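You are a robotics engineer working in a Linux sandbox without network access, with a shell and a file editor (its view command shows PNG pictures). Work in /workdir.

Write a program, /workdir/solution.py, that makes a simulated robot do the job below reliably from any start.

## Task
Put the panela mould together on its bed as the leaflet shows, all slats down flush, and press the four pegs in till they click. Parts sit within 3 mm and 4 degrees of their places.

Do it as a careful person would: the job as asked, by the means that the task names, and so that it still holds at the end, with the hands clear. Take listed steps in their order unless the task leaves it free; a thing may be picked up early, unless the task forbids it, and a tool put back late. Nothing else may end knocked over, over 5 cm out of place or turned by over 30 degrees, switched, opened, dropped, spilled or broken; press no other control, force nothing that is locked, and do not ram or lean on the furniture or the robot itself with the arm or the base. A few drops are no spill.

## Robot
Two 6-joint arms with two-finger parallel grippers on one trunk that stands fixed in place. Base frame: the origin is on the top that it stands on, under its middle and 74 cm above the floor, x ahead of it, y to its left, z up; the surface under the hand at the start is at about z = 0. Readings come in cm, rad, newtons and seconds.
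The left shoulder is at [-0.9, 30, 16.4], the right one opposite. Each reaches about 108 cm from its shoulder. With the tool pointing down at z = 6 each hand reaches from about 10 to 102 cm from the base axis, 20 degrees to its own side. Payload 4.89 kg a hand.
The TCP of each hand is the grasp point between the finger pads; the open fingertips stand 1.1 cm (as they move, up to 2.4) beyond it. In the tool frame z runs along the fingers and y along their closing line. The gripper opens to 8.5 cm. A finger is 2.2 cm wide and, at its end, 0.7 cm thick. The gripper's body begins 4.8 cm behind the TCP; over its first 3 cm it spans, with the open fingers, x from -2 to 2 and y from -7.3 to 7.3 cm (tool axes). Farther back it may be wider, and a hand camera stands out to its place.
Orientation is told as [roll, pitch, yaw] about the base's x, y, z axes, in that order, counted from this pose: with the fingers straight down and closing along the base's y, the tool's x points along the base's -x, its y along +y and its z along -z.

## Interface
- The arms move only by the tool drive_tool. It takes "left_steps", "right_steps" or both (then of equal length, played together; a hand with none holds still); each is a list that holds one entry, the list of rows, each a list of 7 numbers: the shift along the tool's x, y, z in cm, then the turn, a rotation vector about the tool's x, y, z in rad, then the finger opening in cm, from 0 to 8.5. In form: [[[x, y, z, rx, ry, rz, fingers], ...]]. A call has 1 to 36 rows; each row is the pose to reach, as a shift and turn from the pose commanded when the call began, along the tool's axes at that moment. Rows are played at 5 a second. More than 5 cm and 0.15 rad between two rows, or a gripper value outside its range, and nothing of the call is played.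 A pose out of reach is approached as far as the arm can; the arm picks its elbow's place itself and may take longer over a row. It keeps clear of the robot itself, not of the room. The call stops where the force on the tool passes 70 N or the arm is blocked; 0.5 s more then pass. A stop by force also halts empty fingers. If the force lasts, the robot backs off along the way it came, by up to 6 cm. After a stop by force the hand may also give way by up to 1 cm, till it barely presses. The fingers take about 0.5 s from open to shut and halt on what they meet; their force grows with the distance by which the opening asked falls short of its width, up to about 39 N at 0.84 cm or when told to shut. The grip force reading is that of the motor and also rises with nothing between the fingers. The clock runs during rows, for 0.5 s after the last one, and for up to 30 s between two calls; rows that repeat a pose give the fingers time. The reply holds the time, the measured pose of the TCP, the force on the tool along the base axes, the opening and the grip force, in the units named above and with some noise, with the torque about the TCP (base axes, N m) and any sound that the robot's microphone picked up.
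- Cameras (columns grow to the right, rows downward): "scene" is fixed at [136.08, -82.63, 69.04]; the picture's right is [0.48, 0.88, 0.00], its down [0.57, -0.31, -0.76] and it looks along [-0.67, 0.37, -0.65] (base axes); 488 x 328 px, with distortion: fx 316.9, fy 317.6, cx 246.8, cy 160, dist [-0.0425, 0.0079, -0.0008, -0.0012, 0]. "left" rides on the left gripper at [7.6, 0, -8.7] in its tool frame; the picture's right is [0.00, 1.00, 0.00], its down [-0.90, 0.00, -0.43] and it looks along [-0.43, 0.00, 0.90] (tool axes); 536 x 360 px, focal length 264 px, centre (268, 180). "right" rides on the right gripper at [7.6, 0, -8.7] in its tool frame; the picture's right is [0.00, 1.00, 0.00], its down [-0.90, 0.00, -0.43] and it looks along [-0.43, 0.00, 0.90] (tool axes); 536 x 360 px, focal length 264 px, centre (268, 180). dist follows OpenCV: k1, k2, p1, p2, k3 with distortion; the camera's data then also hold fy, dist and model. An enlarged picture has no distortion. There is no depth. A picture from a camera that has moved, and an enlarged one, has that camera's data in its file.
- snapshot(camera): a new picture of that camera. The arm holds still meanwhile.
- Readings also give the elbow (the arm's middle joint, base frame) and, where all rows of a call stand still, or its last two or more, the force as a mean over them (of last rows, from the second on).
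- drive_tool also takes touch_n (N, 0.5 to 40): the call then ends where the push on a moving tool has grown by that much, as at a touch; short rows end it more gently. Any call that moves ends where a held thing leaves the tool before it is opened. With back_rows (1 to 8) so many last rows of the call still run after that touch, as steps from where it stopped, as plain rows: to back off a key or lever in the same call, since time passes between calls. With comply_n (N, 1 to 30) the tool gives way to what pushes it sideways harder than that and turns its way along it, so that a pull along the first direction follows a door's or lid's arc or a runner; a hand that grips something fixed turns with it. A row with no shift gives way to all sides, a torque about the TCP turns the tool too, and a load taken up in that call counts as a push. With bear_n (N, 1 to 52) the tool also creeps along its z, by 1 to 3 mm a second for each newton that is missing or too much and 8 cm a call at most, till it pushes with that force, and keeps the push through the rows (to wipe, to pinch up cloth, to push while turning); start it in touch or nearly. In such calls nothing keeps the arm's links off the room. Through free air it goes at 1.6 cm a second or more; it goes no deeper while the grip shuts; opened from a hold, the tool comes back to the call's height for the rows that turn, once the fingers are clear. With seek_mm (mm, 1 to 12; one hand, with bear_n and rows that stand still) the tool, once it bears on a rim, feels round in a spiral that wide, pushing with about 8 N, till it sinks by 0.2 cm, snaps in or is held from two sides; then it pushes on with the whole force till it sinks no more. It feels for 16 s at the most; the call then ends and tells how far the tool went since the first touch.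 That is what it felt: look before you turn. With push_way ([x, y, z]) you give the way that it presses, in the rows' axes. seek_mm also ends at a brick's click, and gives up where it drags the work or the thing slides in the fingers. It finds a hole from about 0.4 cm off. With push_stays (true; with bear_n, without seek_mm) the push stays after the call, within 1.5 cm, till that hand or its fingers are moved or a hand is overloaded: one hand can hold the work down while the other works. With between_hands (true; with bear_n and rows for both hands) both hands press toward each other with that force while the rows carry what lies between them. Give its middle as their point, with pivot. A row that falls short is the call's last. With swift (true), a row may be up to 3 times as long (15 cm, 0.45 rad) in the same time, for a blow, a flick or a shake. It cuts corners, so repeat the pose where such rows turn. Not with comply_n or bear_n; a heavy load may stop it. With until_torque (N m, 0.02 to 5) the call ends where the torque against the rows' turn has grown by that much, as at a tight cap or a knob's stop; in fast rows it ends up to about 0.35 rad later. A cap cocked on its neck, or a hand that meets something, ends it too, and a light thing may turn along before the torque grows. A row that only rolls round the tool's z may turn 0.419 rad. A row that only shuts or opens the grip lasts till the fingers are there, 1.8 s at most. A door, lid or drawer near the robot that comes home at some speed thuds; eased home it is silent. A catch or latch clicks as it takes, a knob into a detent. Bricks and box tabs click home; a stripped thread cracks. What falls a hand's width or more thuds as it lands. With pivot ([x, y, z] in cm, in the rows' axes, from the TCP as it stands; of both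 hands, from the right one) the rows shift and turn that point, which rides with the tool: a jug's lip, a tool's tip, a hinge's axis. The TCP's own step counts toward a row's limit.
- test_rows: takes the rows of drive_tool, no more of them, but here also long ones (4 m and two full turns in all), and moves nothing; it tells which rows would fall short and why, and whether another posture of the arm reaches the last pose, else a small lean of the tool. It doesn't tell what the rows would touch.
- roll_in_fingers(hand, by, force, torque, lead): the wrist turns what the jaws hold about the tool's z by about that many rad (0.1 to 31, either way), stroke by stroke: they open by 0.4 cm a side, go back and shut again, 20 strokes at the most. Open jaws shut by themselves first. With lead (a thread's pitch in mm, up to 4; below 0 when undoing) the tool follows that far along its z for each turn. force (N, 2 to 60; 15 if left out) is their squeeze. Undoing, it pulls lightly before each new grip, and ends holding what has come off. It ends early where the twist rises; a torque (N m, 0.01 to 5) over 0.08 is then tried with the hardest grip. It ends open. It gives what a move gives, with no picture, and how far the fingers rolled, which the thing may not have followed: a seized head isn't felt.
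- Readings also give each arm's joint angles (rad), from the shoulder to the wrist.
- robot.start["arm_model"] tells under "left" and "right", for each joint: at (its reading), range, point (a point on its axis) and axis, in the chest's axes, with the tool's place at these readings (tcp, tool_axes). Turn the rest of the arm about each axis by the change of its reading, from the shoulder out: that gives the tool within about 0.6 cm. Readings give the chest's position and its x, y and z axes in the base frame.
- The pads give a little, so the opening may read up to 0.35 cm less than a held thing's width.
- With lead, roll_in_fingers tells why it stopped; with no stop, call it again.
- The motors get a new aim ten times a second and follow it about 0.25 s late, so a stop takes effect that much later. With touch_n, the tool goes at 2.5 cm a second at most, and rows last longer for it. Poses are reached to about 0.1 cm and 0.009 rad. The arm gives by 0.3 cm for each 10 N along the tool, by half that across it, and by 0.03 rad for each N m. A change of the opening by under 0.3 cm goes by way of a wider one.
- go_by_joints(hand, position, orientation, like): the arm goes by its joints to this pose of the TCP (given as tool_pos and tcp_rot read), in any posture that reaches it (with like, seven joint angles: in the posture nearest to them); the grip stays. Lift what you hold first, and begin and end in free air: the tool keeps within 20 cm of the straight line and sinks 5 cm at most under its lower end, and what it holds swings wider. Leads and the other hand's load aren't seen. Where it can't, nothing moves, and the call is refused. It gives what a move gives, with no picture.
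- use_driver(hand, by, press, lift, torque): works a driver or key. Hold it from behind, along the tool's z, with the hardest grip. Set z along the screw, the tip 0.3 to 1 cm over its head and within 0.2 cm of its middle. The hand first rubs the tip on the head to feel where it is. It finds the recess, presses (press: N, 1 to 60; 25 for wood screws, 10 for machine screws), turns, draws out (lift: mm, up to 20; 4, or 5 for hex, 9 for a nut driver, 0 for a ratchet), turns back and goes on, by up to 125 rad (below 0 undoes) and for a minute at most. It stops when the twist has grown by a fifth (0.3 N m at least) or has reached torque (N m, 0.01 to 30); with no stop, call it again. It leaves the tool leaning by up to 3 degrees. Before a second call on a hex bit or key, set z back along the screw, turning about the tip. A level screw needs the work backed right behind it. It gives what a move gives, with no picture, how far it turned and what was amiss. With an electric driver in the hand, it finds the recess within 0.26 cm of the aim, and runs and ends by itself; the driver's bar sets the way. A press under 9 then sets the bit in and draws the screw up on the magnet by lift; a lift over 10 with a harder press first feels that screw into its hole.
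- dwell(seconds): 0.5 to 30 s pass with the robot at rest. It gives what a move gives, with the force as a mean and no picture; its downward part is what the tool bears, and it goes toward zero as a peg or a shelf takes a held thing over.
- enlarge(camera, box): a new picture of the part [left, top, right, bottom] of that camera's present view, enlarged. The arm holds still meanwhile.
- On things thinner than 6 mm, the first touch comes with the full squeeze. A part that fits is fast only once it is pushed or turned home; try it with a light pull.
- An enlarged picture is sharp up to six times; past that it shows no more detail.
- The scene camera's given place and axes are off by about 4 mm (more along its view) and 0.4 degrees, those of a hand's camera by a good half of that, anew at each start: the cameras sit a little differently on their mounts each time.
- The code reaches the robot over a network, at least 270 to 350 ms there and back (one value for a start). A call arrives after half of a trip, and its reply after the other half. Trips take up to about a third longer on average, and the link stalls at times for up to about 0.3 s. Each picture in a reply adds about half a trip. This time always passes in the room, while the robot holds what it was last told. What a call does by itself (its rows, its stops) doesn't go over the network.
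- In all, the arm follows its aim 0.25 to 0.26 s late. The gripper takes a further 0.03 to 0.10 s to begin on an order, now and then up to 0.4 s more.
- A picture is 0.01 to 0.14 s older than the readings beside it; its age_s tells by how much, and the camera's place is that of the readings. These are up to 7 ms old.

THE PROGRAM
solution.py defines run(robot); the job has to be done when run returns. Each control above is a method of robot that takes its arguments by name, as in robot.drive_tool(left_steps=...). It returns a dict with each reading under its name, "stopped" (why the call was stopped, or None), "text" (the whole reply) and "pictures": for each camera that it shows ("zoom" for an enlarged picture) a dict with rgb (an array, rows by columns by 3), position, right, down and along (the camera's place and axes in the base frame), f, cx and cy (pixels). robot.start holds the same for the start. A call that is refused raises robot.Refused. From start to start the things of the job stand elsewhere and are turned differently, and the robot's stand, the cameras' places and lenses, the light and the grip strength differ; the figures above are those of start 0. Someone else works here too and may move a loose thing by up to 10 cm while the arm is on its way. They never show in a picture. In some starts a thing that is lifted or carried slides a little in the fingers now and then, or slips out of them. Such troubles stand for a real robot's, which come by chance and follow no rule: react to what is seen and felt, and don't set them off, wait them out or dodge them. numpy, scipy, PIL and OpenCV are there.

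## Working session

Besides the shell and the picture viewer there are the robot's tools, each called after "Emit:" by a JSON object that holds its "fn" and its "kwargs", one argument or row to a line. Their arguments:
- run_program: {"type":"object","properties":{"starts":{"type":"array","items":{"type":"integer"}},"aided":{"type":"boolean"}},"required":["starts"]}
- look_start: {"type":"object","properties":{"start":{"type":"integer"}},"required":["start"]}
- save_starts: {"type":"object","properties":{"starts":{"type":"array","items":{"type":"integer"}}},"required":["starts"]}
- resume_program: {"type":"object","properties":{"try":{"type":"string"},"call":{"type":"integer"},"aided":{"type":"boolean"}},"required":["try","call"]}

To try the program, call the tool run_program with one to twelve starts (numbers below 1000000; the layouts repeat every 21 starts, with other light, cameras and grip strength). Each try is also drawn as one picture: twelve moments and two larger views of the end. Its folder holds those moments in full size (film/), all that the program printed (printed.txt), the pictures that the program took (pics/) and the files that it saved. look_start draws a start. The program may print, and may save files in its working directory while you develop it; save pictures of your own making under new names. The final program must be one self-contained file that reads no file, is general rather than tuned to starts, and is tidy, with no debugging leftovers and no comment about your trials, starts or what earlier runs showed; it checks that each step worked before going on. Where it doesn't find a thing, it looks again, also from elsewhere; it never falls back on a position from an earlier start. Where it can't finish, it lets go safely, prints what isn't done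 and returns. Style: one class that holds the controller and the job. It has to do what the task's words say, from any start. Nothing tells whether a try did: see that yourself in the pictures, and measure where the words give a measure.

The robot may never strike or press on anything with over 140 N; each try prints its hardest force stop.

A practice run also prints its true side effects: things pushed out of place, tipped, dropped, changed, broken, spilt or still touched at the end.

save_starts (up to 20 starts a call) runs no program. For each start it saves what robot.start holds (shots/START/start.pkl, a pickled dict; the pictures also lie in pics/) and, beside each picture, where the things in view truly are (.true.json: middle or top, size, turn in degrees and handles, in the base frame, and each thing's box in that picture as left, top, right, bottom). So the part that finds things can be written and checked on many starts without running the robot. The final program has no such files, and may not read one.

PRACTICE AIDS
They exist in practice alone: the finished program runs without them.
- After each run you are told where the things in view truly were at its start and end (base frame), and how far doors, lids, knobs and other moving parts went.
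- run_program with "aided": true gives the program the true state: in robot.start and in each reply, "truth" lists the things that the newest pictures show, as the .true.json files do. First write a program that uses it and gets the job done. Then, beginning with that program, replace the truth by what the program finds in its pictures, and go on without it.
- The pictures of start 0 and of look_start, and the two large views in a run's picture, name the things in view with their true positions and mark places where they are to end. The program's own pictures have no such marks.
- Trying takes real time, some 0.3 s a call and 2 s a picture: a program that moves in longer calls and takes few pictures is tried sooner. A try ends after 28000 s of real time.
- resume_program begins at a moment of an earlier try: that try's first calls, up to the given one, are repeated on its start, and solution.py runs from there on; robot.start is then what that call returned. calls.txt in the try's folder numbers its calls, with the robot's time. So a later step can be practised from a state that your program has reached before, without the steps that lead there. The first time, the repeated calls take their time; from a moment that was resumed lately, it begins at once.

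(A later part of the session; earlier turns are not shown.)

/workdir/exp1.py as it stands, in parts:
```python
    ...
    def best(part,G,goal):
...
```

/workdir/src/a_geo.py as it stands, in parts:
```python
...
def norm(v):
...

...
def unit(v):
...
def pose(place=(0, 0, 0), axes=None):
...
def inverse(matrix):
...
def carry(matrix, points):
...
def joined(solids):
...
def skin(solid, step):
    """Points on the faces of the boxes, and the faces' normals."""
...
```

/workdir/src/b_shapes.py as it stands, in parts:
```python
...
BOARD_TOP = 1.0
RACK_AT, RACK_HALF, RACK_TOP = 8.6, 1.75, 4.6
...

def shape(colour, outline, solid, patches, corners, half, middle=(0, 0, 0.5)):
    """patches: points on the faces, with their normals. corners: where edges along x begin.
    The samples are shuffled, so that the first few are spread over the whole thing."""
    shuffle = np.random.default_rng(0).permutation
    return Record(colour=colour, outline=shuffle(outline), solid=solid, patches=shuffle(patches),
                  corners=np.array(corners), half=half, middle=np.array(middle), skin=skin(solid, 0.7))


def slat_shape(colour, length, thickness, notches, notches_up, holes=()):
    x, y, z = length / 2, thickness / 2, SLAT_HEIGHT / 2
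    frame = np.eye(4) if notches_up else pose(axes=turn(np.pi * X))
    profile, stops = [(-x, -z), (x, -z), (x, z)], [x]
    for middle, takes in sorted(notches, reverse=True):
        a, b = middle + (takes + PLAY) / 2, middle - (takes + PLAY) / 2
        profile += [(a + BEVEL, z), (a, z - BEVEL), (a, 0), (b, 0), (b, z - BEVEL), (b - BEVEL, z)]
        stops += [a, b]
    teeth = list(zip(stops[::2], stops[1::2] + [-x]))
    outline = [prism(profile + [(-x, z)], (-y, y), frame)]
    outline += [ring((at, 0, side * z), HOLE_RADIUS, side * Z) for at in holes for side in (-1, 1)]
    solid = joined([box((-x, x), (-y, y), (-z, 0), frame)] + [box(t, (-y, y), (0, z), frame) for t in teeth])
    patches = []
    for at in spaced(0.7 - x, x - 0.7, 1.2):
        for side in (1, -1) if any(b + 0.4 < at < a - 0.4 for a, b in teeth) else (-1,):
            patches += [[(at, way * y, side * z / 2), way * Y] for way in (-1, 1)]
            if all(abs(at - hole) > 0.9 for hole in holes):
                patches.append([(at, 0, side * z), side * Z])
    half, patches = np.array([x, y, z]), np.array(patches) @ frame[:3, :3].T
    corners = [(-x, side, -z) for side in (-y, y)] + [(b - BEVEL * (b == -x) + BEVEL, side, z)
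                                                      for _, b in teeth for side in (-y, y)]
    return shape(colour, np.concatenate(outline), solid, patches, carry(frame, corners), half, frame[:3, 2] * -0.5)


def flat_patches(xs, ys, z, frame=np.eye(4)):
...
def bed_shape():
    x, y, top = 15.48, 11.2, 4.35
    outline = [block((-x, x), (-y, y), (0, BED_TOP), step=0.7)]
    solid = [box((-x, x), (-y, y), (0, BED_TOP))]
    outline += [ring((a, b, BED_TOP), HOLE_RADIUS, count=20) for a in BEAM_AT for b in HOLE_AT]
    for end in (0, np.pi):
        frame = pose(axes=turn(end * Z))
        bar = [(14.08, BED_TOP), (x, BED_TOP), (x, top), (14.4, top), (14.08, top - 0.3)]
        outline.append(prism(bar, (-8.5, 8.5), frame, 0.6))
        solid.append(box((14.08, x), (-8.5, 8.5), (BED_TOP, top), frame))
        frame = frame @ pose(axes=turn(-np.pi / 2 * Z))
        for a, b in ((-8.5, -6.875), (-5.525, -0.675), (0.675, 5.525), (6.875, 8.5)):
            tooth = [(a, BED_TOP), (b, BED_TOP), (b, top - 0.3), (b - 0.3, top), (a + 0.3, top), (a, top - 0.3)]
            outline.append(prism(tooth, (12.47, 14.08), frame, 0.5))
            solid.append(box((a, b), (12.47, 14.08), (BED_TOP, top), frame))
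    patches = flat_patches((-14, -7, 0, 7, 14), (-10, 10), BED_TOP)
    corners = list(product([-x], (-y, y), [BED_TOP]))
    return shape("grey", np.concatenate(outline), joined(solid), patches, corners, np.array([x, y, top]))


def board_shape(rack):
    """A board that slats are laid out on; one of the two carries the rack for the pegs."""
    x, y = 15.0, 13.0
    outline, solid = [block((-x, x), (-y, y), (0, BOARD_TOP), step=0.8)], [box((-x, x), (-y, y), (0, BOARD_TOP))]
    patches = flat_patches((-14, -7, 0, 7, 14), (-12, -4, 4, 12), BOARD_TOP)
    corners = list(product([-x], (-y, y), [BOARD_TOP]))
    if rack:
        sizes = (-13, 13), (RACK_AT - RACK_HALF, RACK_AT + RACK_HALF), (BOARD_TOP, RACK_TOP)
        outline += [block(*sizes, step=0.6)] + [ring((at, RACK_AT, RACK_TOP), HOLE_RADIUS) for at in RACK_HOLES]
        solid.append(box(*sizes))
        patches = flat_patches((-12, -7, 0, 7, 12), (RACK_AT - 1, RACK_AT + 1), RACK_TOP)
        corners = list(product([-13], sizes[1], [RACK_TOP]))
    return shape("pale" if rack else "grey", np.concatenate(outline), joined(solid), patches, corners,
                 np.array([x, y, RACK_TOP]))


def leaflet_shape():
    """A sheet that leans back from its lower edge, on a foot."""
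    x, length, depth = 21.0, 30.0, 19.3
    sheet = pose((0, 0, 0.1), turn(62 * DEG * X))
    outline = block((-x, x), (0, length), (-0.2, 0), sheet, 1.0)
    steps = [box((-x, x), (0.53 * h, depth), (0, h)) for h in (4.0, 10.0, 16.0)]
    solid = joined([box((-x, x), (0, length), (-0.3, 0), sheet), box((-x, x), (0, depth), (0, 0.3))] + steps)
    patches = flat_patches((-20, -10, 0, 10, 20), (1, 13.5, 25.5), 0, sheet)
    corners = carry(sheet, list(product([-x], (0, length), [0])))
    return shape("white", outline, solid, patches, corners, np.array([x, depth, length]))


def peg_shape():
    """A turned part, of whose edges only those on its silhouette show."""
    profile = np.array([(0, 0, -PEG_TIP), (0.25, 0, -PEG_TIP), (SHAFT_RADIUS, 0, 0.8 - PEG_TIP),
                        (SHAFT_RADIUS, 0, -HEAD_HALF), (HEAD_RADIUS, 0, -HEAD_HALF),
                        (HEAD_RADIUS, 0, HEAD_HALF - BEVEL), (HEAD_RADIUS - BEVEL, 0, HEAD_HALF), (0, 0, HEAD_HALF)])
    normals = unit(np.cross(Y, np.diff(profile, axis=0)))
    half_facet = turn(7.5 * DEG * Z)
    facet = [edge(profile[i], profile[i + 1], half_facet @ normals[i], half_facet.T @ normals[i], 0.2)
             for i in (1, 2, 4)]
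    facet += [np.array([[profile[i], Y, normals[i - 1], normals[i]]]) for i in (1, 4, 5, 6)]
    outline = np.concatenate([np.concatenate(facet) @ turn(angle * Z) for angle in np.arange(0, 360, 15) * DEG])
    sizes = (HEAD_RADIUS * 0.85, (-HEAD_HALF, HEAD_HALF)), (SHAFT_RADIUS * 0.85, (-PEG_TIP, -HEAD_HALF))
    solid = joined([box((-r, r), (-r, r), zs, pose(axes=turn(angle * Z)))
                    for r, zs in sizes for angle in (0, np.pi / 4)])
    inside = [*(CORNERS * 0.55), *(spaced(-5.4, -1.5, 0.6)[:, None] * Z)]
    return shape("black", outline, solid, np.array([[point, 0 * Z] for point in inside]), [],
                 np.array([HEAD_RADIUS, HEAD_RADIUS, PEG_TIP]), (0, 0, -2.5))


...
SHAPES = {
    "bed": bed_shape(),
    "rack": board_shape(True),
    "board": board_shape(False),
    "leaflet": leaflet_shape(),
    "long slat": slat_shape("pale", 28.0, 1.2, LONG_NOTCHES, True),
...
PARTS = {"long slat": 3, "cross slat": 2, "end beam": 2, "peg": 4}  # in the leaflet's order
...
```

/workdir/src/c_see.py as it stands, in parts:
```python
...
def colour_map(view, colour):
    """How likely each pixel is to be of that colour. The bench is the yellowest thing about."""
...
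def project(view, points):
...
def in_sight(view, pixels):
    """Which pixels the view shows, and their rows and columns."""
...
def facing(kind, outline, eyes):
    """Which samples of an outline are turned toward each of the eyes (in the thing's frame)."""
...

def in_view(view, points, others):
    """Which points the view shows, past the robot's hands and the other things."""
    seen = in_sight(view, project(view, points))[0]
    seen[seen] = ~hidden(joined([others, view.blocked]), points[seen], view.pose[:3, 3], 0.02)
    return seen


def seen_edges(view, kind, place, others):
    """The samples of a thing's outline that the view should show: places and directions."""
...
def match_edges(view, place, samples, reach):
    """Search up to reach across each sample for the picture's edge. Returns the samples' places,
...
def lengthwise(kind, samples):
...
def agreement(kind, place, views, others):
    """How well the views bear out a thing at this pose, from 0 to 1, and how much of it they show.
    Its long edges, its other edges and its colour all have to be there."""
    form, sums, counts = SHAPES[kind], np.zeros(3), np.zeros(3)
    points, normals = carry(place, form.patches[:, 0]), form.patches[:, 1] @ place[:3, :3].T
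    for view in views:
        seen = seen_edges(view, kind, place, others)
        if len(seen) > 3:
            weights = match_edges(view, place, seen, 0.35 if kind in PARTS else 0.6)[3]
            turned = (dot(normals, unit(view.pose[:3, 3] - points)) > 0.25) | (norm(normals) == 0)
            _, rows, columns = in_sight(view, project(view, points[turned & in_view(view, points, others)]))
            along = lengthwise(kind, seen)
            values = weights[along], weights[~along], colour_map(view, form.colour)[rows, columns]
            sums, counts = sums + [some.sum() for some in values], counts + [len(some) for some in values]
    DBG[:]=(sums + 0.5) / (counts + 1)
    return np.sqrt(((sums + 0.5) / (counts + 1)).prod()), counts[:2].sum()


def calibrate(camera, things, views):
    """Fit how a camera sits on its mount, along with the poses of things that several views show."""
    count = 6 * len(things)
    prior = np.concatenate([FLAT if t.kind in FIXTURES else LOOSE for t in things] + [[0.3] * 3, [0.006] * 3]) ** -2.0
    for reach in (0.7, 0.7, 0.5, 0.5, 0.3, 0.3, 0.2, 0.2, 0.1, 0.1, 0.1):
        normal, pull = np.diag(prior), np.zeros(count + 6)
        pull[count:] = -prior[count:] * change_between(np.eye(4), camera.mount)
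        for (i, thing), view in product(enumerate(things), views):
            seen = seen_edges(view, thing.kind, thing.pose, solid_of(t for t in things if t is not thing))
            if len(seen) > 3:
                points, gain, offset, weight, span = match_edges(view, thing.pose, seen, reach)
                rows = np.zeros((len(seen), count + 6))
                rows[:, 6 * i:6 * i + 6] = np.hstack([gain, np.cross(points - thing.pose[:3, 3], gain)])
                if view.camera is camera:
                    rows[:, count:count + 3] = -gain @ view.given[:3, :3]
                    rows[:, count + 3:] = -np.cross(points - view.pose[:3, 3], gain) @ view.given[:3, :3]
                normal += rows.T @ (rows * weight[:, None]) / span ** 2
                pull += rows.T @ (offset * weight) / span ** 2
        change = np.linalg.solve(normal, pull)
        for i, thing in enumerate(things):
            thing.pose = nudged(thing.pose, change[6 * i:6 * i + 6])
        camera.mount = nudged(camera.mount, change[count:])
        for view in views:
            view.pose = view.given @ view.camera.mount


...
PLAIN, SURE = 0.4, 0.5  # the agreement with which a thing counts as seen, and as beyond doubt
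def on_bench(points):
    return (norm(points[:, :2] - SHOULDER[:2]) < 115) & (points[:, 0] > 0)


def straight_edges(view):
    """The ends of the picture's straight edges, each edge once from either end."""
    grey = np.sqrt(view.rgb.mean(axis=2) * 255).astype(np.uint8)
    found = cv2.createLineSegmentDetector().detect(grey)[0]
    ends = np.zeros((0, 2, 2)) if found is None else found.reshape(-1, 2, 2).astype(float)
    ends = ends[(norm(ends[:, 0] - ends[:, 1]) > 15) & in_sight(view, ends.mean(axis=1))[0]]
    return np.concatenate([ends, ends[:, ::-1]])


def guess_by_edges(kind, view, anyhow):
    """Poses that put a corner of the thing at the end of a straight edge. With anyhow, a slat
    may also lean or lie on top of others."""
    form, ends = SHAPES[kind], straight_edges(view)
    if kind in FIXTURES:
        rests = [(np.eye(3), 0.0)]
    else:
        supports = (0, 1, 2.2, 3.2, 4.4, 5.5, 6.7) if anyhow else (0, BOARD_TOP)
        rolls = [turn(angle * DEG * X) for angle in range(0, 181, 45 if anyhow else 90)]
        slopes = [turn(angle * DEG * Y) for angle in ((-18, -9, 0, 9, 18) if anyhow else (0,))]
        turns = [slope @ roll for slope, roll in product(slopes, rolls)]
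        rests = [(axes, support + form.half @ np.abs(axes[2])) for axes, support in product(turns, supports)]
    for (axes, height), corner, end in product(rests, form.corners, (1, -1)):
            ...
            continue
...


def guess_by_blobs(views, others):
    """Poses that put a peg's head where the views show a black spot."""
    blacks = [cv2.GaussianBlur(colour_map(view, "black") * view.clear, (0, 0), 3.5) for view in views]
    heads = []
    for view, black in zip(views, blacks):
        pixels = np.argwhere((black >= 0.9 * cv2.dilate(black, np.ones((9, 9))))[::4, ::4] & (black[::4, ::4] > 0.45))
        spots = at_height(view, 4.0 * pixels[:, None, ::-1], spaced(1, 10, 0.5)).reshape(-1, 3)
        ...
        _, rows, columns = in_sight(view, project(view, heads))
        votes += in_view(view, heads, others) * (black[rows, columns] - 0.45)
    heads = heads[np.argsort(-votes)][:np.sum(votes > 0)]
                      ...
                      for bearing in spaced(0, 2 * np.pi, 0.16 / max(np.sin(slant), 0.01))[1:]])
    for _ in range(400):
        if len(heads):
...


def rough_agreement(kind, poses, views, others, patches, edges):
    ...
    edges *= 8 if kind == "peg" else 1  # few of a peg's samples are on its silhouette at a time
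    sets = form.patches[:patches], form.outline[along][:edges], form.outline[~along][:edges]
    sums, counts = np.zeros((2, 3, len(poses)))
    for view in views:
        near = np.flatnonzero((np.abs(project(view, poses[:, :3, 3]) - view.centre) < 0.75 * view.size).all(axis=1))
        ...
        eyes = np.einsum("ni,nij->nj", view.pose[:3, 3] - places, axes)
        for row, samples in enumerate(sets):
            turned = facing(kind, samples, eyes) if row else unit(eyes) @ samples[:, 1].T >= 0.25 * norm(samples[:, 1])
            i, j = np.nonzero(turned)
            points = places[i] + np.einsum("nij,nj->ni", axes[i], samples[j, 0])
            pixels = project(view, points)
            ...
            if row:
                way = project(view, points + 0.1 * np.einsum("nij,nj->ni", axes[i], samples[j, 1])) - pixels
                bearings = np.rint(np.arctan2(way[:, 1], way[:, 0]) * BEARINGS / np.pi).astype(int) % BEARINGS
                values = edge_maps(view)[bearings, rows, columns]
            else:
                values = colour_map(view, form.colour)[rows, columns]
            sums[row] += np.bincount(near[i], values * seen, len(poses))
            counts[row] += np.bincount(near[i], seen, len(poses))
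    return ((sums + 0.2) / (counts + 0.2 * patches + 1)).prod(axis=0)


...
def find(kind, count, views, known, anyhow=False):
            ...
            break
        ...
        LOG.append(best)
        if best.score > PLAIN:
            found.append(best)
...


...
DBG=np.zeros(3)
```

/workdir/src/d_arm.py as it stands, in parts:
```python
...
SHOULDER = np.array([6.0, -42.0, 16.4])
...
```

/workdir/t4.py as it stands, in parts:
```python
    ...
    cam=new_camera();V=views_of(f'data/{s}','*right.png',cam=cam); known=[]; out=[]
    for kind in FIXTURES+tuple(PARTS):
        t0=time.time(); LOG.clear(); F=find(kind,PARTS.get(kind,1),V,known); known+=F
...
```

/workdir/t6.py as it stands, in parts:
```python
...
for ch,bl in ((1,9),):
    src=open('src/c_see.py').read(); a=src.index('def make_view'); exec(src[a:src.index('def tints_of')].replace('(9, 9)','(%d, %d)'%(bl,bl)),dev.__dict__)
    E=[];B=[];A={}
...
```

View /workdir/v/m.png

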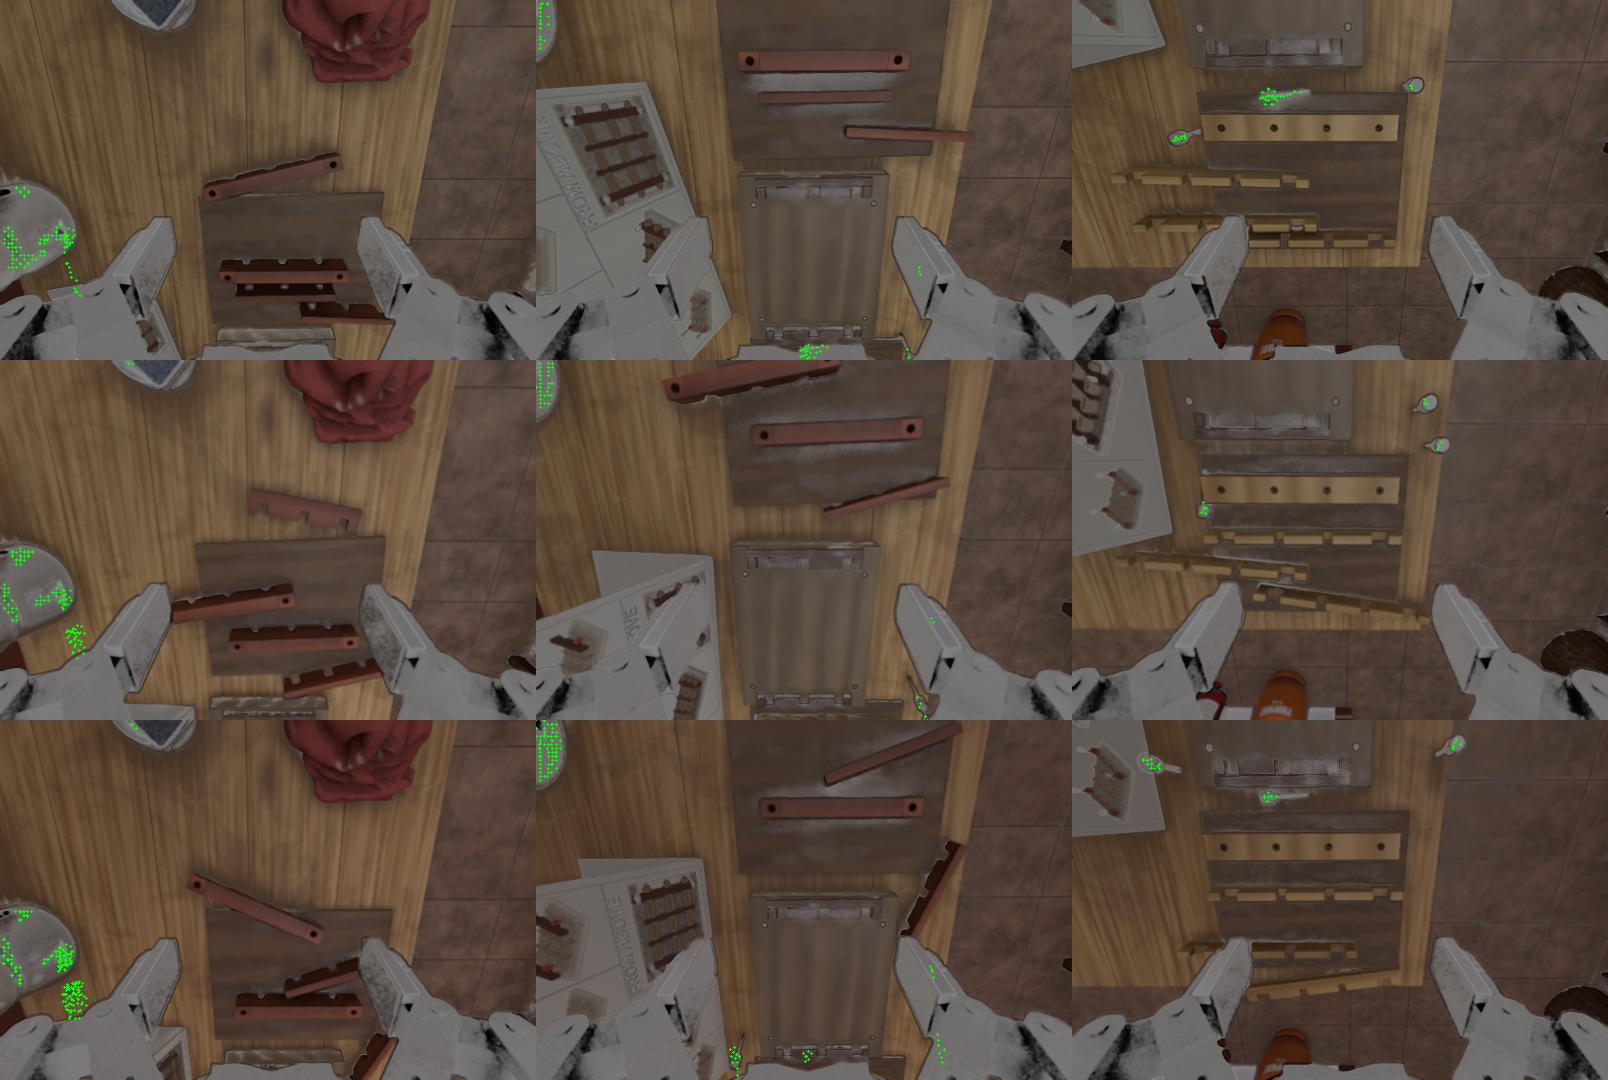

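```bash
cd /workdir && python - <<'EOF'
s=open('src/b_shapes.py').read()
a=s.index('def shape('); b=s.index('def slat_shape')
s=s[:a]+'''def shape(outline, solid, patches, corners, half, middle=(0, 0, 0.5)):
    """patches: for each colour, points that have it, with their normals. corners: where edges
    along x begin. The samples are shuffled, so that the first few are spread over the whole thing."""
    shuffle = np.random.default_rng(0).permutation
    return Record(outline=shuffle(outline), solid=solid, patches={key: shuffle(some) for key, some in patches.items()},
                  corners=np.array(corners), half=half, middle=np.array(middle), skin=skin(solid, 0.7))


'''+s[b:]
s=s.replace('shape(colour, np.concatenate(outline), solid, patches, carry','shape(np.concatenate(outline), solid, {colour: patches}, carry')
s=s.replace('shape("grey", np.concatenate(outline), joined(solid), patches, corners','shape(np.concatenate(outline), joined(solid), {"grey": patches}, corners')
s=s.replace('''    patches = flat_patches((-14, -7, 0, 7, 14), (-12, -4, 4, 12), BOARD_TOP)
''','''    around = [flat_patches((-16.5, 16.5), (-9, -3, 3, 9), 0), flat_patches((-9, -3, 3, 9), (-14.5, 14.5), 0)]
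    patches = {"grey": flat_patches((-14, -7, 0, 7, 14), (-12, -4, 4, 12), BOARD_TOP), "pale": np.concatenate(around)}
''').replace("        patches = flat_patches((-12, -7, 0, 7, 12), (RACK_AT - 1, RACK_AT + 1), RACK_TOP)","        patches = {\"pale\": flat_patches((-12, -7, 0, 7, 12), (RACK_AT - 1, RACK_AT + 1), RACK_TOP)}")
s=s.replace('''shape("pale" if rack else "grey", np.concatenate(outline), joined(solid), patches, corners,
                 np.array([x, y, RACK_TOP]))''','''shape(np.concatenate(outline), joined(solid), patches, corners, np.array([x, y, RACK_TOP]))''')
s=s.replace('shape("white", outline, solid, patches,','shape(outline, solid, {"white": patches},').replace('shape("black", outline, solid, np.array([[point, 0 * Z] for point in inside]), [],','shape(outline, solid, {"black": np.array([[point, 0 * Z] for point in inside])}, [],')
open('src/b_shapes.py','w').write(s)
s=open('src/c_see.py').read()
a=s.index('    form, sums, counts = SHAPES[kind]'); b=s.index('def calibrate')
s=s[:a]+'''    patches = SHAPES[kind].patches
    sums, counts = np.zeros((2, 2 + len(patches)))
    for view in views:
        seen = seen_edges(view, kind, place, others)
        if len(seen) > 3:
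            weights, along = match_edges(view, place, seen, 0.35 if kind in PARTS else 0.6)[3], lengthwise(kind, seen)
            values = [weights[along], weights[~along]]
            for colour, some in patches.items():
                points = carry(place, some[turned_to(some, carry(inverse(place), view.pose[:3, 3])[None])[0], 0])
                _, rows, columns = in_sight(view, project(view, points[in_view(view, points, others)]))
                values.append(colour_map(view, colour)[rows, columns])
            sums, counts = sums + [some.sum() for some in values], counts + [len(some) for some in values]
    DBG[:]=((sums + 0.5) / (counts + 1))[:3]
    return np.sqrt(((sums + 0.5) / (counts + 1)).prod()), counts[:2].sum()


'''+s[b:]
s=s.replace('''def in_view(''','''def turned_to(patches, eyes):
    """Which patches are turned toward each of the eyes; one with no normal always is."""
    return unit(eyes) @ patches[:, 1].T >= 0.25 * norm(patches[:, 1])


def in_view(''')
s=s.replace('''    sets = form.patches[:patches], form.outline[along][:edges], form.outline[~along][:edges]
    sums, counts = np.zeros((2, 3, len(poses)))
''','''    sets = [(colour, some[:patches]) for colour, some in form.patches.items()]
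    sets += [(None, form.outline[which][:edges]) for which in (along, ~along) if edges]
    sums, counts = np.zeros((2, len(sets), len(poses)))
''').replace('''        for row, samples in enumerate(sets):
            turned = facing(kind, samples, eyes) if row else unit(eyes) @ samples[:, 1].T >= 0.25 * norm(samples[:, 1])
            i, j = np.nonzero(turned)
''','''        for row, (colour, samples) in enumerate(sets):
            i, j = np.nonzero(turned_to(samples, eyes) if colour else facing(kind, samples, eyes))
''').replace('''            if row:
                way = project''','''            if colour:
                values = colour_map(view, colour)[rows, columns]
            else:
                way = project''').replace('''            else:
                values = colour_map(view, form.colour)[rows, columns]
''','')
s=s.replace('''def straight_edges(view):
    """The ends of the picture's straight edges, each edge once from either end."""''','''def straight_edges(view, colour):
    """The ends of the straight edges that have this colour on one side, each once from either end."""''')
s=s.replace('''    ends = ends[(norm(ends[:, 0] - ends[:, 1]) > 15) & in_sight(view, ends.mean(axis=1))[0]]
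''','''    seen, rows, columns = in_sight(view, ends.mean(axis=1))
    beside = cv2.dilate(colour_map(view, colour), np.ones((7, 7)))[rows, columns] > 0.5
    ends = ends[seen & beside & (norm(ends[:, 0] - ends[:, 1]) > 15)]
''').replace('''    form, ends = SHAPES[kind], straight_edges(view)
''','''    form = SHAPES[kind]
    ends = straight_edges(view, next(iter(form.patches)))
''')
s=s.replace('''    blacks = [cv2.GaussianBlur(colour_map(view, "black") * view.clear, (0, 0), 3.5) for view in views]
    heads = []
''','''    blacks, heads = [], []
    for view in views:
        per_cm = view.f * max(-view.pose[2, 2], 0.5) / max(view.pose[2, 3] - 4, 10)
        black = cv2.GaussianBlur(colour_map(view, "black") * view.clear, (0, 0), 0.45 * per_cm)
        blacks.append(black - 0.7 * cv2.morphologyEx(black, cv2.MORPH_OPEN, np.ones((int(3 * per_cm),) * 2)))
''').replace("(black[::4, ::4] > 0.45)","(black[::4, ::4] > 0.4)").replace("(black[rows, columns] - 0.45)","(black[rows, columns] - 0.35)").replace("range(400)","range(300)")
s=s.replace('''    return (norm(points[:, :2] - SHOULDER[:2]) < 115) & (points[:, 0] > 0)''','''    return (np.abs(norm(points[:, :2] - SHOULDER[:2]) - 68) < 47) & (points[:, 0] > 12)''')
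s=s.replace("if best.score > PLAIN:","if best.score > (PLAIN if kind in PARTS else 0.3):")
open('src/c_see.py','w').write(s)
s=open('t4.py').read()
s=s.replace("FIXTURES+tuple(PARTS)","('bed','rack','leaflet','end beam','cross slat','board','long slat','peg')")
open('t4.py','w').write(s)
EOF
export OMP_NUM_THREADS=1 OPENBLAS_NUM_THREADS=1; python t4.py 0 2 4 6 8 10 12 14 16 18 20 > o1.txt 2>&1 & python t4.py 1 3 5 7 9 11 13 15 17 19 > o2.txt 2>&1; wait; cat o1.txt o2.txt | sed 's/\[[0-9]s\]//g'
```

```text
0 bed 0.66 | rack 0.76 | leaf 0.69 | end  0.76 0.70 | cros 0.67 0.64 | boar 0.61 | long[18s] 0.61 0.60 0.60 | peg[14s] 0.58 0.65 0.50 -0.00 0.63
2 bed 0.68 | rack 0.73 | leaf 0.65 | end  0.74 0.75 | cros 0.67 0.68 | boar 0.60 | long[14s] 0.56 0.57 0.56 | peg[16s] 0.70 0.60 0.44!(1.4,16) 0.58 -0.14!(1.9,19) -0.15x -0.29x -0.16x
4 bed 0.55 | rack 0.68 | leaf 0.73 | end  0.68 0.73 | cros 0.60 0.59 | boar 0.53 | long[19s] 0.45 0.47 0.49 -0.11x -0.06x -0.17x -0.17x | peg[14s] 0.54 0.48 -0.31!(0.2,11) 0.56 -0.24x -0.05x -0.25!(0.9,28) -0.26x MISSING
6 bed 0.59 | rack 0.74 | leaf 0.70 | end  0.72 0.76 | cros 0.64 0.67 | boar 0.64 | long[15s] 0.59 0.53 0.52 | peg[11s] 0.56 0.63 0.57 0.55
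8 bed 0.63 | rack 0.77 | leaf 0.77 | end  0.71 0.73 | cros 0.66 0.62 | boar 0.56 | long[14s] 0.63 0.60 0.49 -0.21x -0.19x -0.00!(1.5,3) -0.19x | peg[11s] 0.63 0.52 0.57 0.46 -0.34x -0.24x -0.00!(0.4,20) -0.00!(0.2,37)
10 bed 0.64 | rack 0.74 | leaf 0.79 | end  0.62 0.73 | cros 0.60 0.64 | boar 0.61 | long[16s] 0.50 0.50 0.52 -0.09x -0.32x -0.00x -0.00x | peg 0.47 0.54 0.54 -0.22x -0.00x -0.35x -0.00!(0.3,120) -0.00!(0.2,39) MISSING
12 bed 0.64 | rack 0.73 | leaf 0.73 | end  0.70 0.77 | cros 0.68 0.65 | boar 0.60 | long[12s] 0.59 0.50 0.49 -0.33x -0.48x -0.00x -0.00x | peg 0.65 0.63 0.68 0.58
14 bed 0.61 | rack 0.70 | leaf 0.68 | end  0.72 0.47!(0.4,11) -0.23x -0.21x -0.00x -0.17x | cros 0.59 0.50 | boar 0.61 | long 0.48 0.49 -0.45 0.46!(4.1,88) -0.00!(1.6,6) -0.22x -0.00x | peg 0.65 0.54 0.55 -0.17!(2.0,40) 0.56
16 bed 0.47 -0.16x -0.14x -0.16x -0.17x | rack 0.75 | leaf 0.63 | end  0.73 0.78 | cros 0.68 0.64 | boar 0.61 | long 0.54 0.59 0.54 | peg 0.58 0.62 0.53 -0.20x -0.22x -0.22x 0.61
18 bed 0.55 | rack 0.73 | leaf 0.76 | end  0.70 0.68 | cros 0.61 0.63 | boar 0.64 | long 0.54 0.57 0.53 | peg 0.57 0.55 0.57 0.49 -0.21x -0.16!(1.9,50) -0.27!(0.3,103) -0.08x
20 bed 0.67 | rack 0.75 | leaf 0.67 | end  0.70 0.77 | cros 0.69 0.68 | boar 0.60 | long 0.60 0.59 0.60 | peg 0.58 0.55 -0.29x 0.50!(0.1,27) -0.18!(0.2,92) -0.18x -0.27x 0.56
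1 bed 0.64 | rack 0.76 | leaf 0.71 | end  0.76 0.77 | cros 0.69 0.68 | boar 0.67 | long[16s] 0.57 0.59 0.62 | peg[14s] 0.67!(0.4,11) 0.70 0.58 -0.22x 0.63
3 bed[14s] 0.39 -0.18x -0.16x -0.15x -0.14x | rack 0.75 | leaf 0.72 | end  0.76 0.76 | cros 0.61 0.67 | boar 0.60 | long[14s] 0.54 0.54 0.55 | peg[13s] 0.65 0.63 0.58 -0.18x 0.53
5 bed 0.59 | rack 0.70 | leaf 0.74 | end  0.72 0.69 | cros 0.62 0.64 | boar 0.56 | long[20s] 0.55 0.55 0.50 -0.31x -0.32x -0.32x -0.00x | peg[11s] 0.56 -0.34!(1.0,9) 0.55 0.56 -0.00x -0.00x -0.32x -0.20x MISSING
7 bed[13s] 0.49 -0.12x -0.00x -0.13x -0.14x | rack 0.69 | leaf 0.69 | end  0.71 0.63 | cros 0.60 0.55 | boar 0.59 | long[18s] 0.47 0.47 0.48 -0.12x -0.26x -0.00!(1.4,178) -0.18x | peg[13s] 0.53 0.52 0.52 0.42 -0.13x -0.31x -0.00!(0.7,73) -0.22x
9 bed 0.47 -0.13x -0.13x -0.13x -0.12x | rack 0.71 | leaf 0.65 | end  0.71 0.68 | cros 0.53 0.63 | boar 0.60 | long[13s] 0.46 0.51 0.65 -0.09x -0.21x -0.00x -0.17x | peg 0.55 0.59 0.56 0.66
11 bed 0.65 | rack 0.74 | leaf 0.65 | end  0.75 0.71 | cros 0.60 0.64 | boar 0.64 | long 0.54 0.56 0.52 | peg 0.61 0.60 -0.35 0.43!(0.1,8) -0.40x -0.17x -0.29x -0.28x MISSING
13 bed 0.61 | rack 0.72 | leaf 0.71 | end  0.74 0.75 | cros 0.68 0.69 | boar 0.63 | long[11s] 0.61 0.61 0.58 | peg 0.60 0.60 0.62 -0.33!(1.3,9) -0.00x -0.28x -0.28x -0.00x MISSING
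15 bed 0.61 | rack 0.73 | leaf 0.71 | end  0.67 0.69 | cros 0.62 0.59 | boar 0.55 | long[11s] 0.52 0.52 0.48 -0.28x -0.31x -0.33x -0.00x | peg 0.59 0.57 0.55 0.58
17 bed 0.63 | rack 0.74 | leaf 0.67 | end  0.74 0.73!(0.4,10) | cros 0.64 0.66 | boar 0.65 | long 0.55 0.55 0.57 | peg 0.69 0.54 0.57 0.58
19 bed 0.57 | rack 0.72 | leaf 0.64 | end  0.73 0.71 | cros 0.68 0.69 | boar 0.57 | long 0.57 0.58 0.58 | peg 0.61 0.63 0.61 -0.00!(0.9,36) 0.50
```

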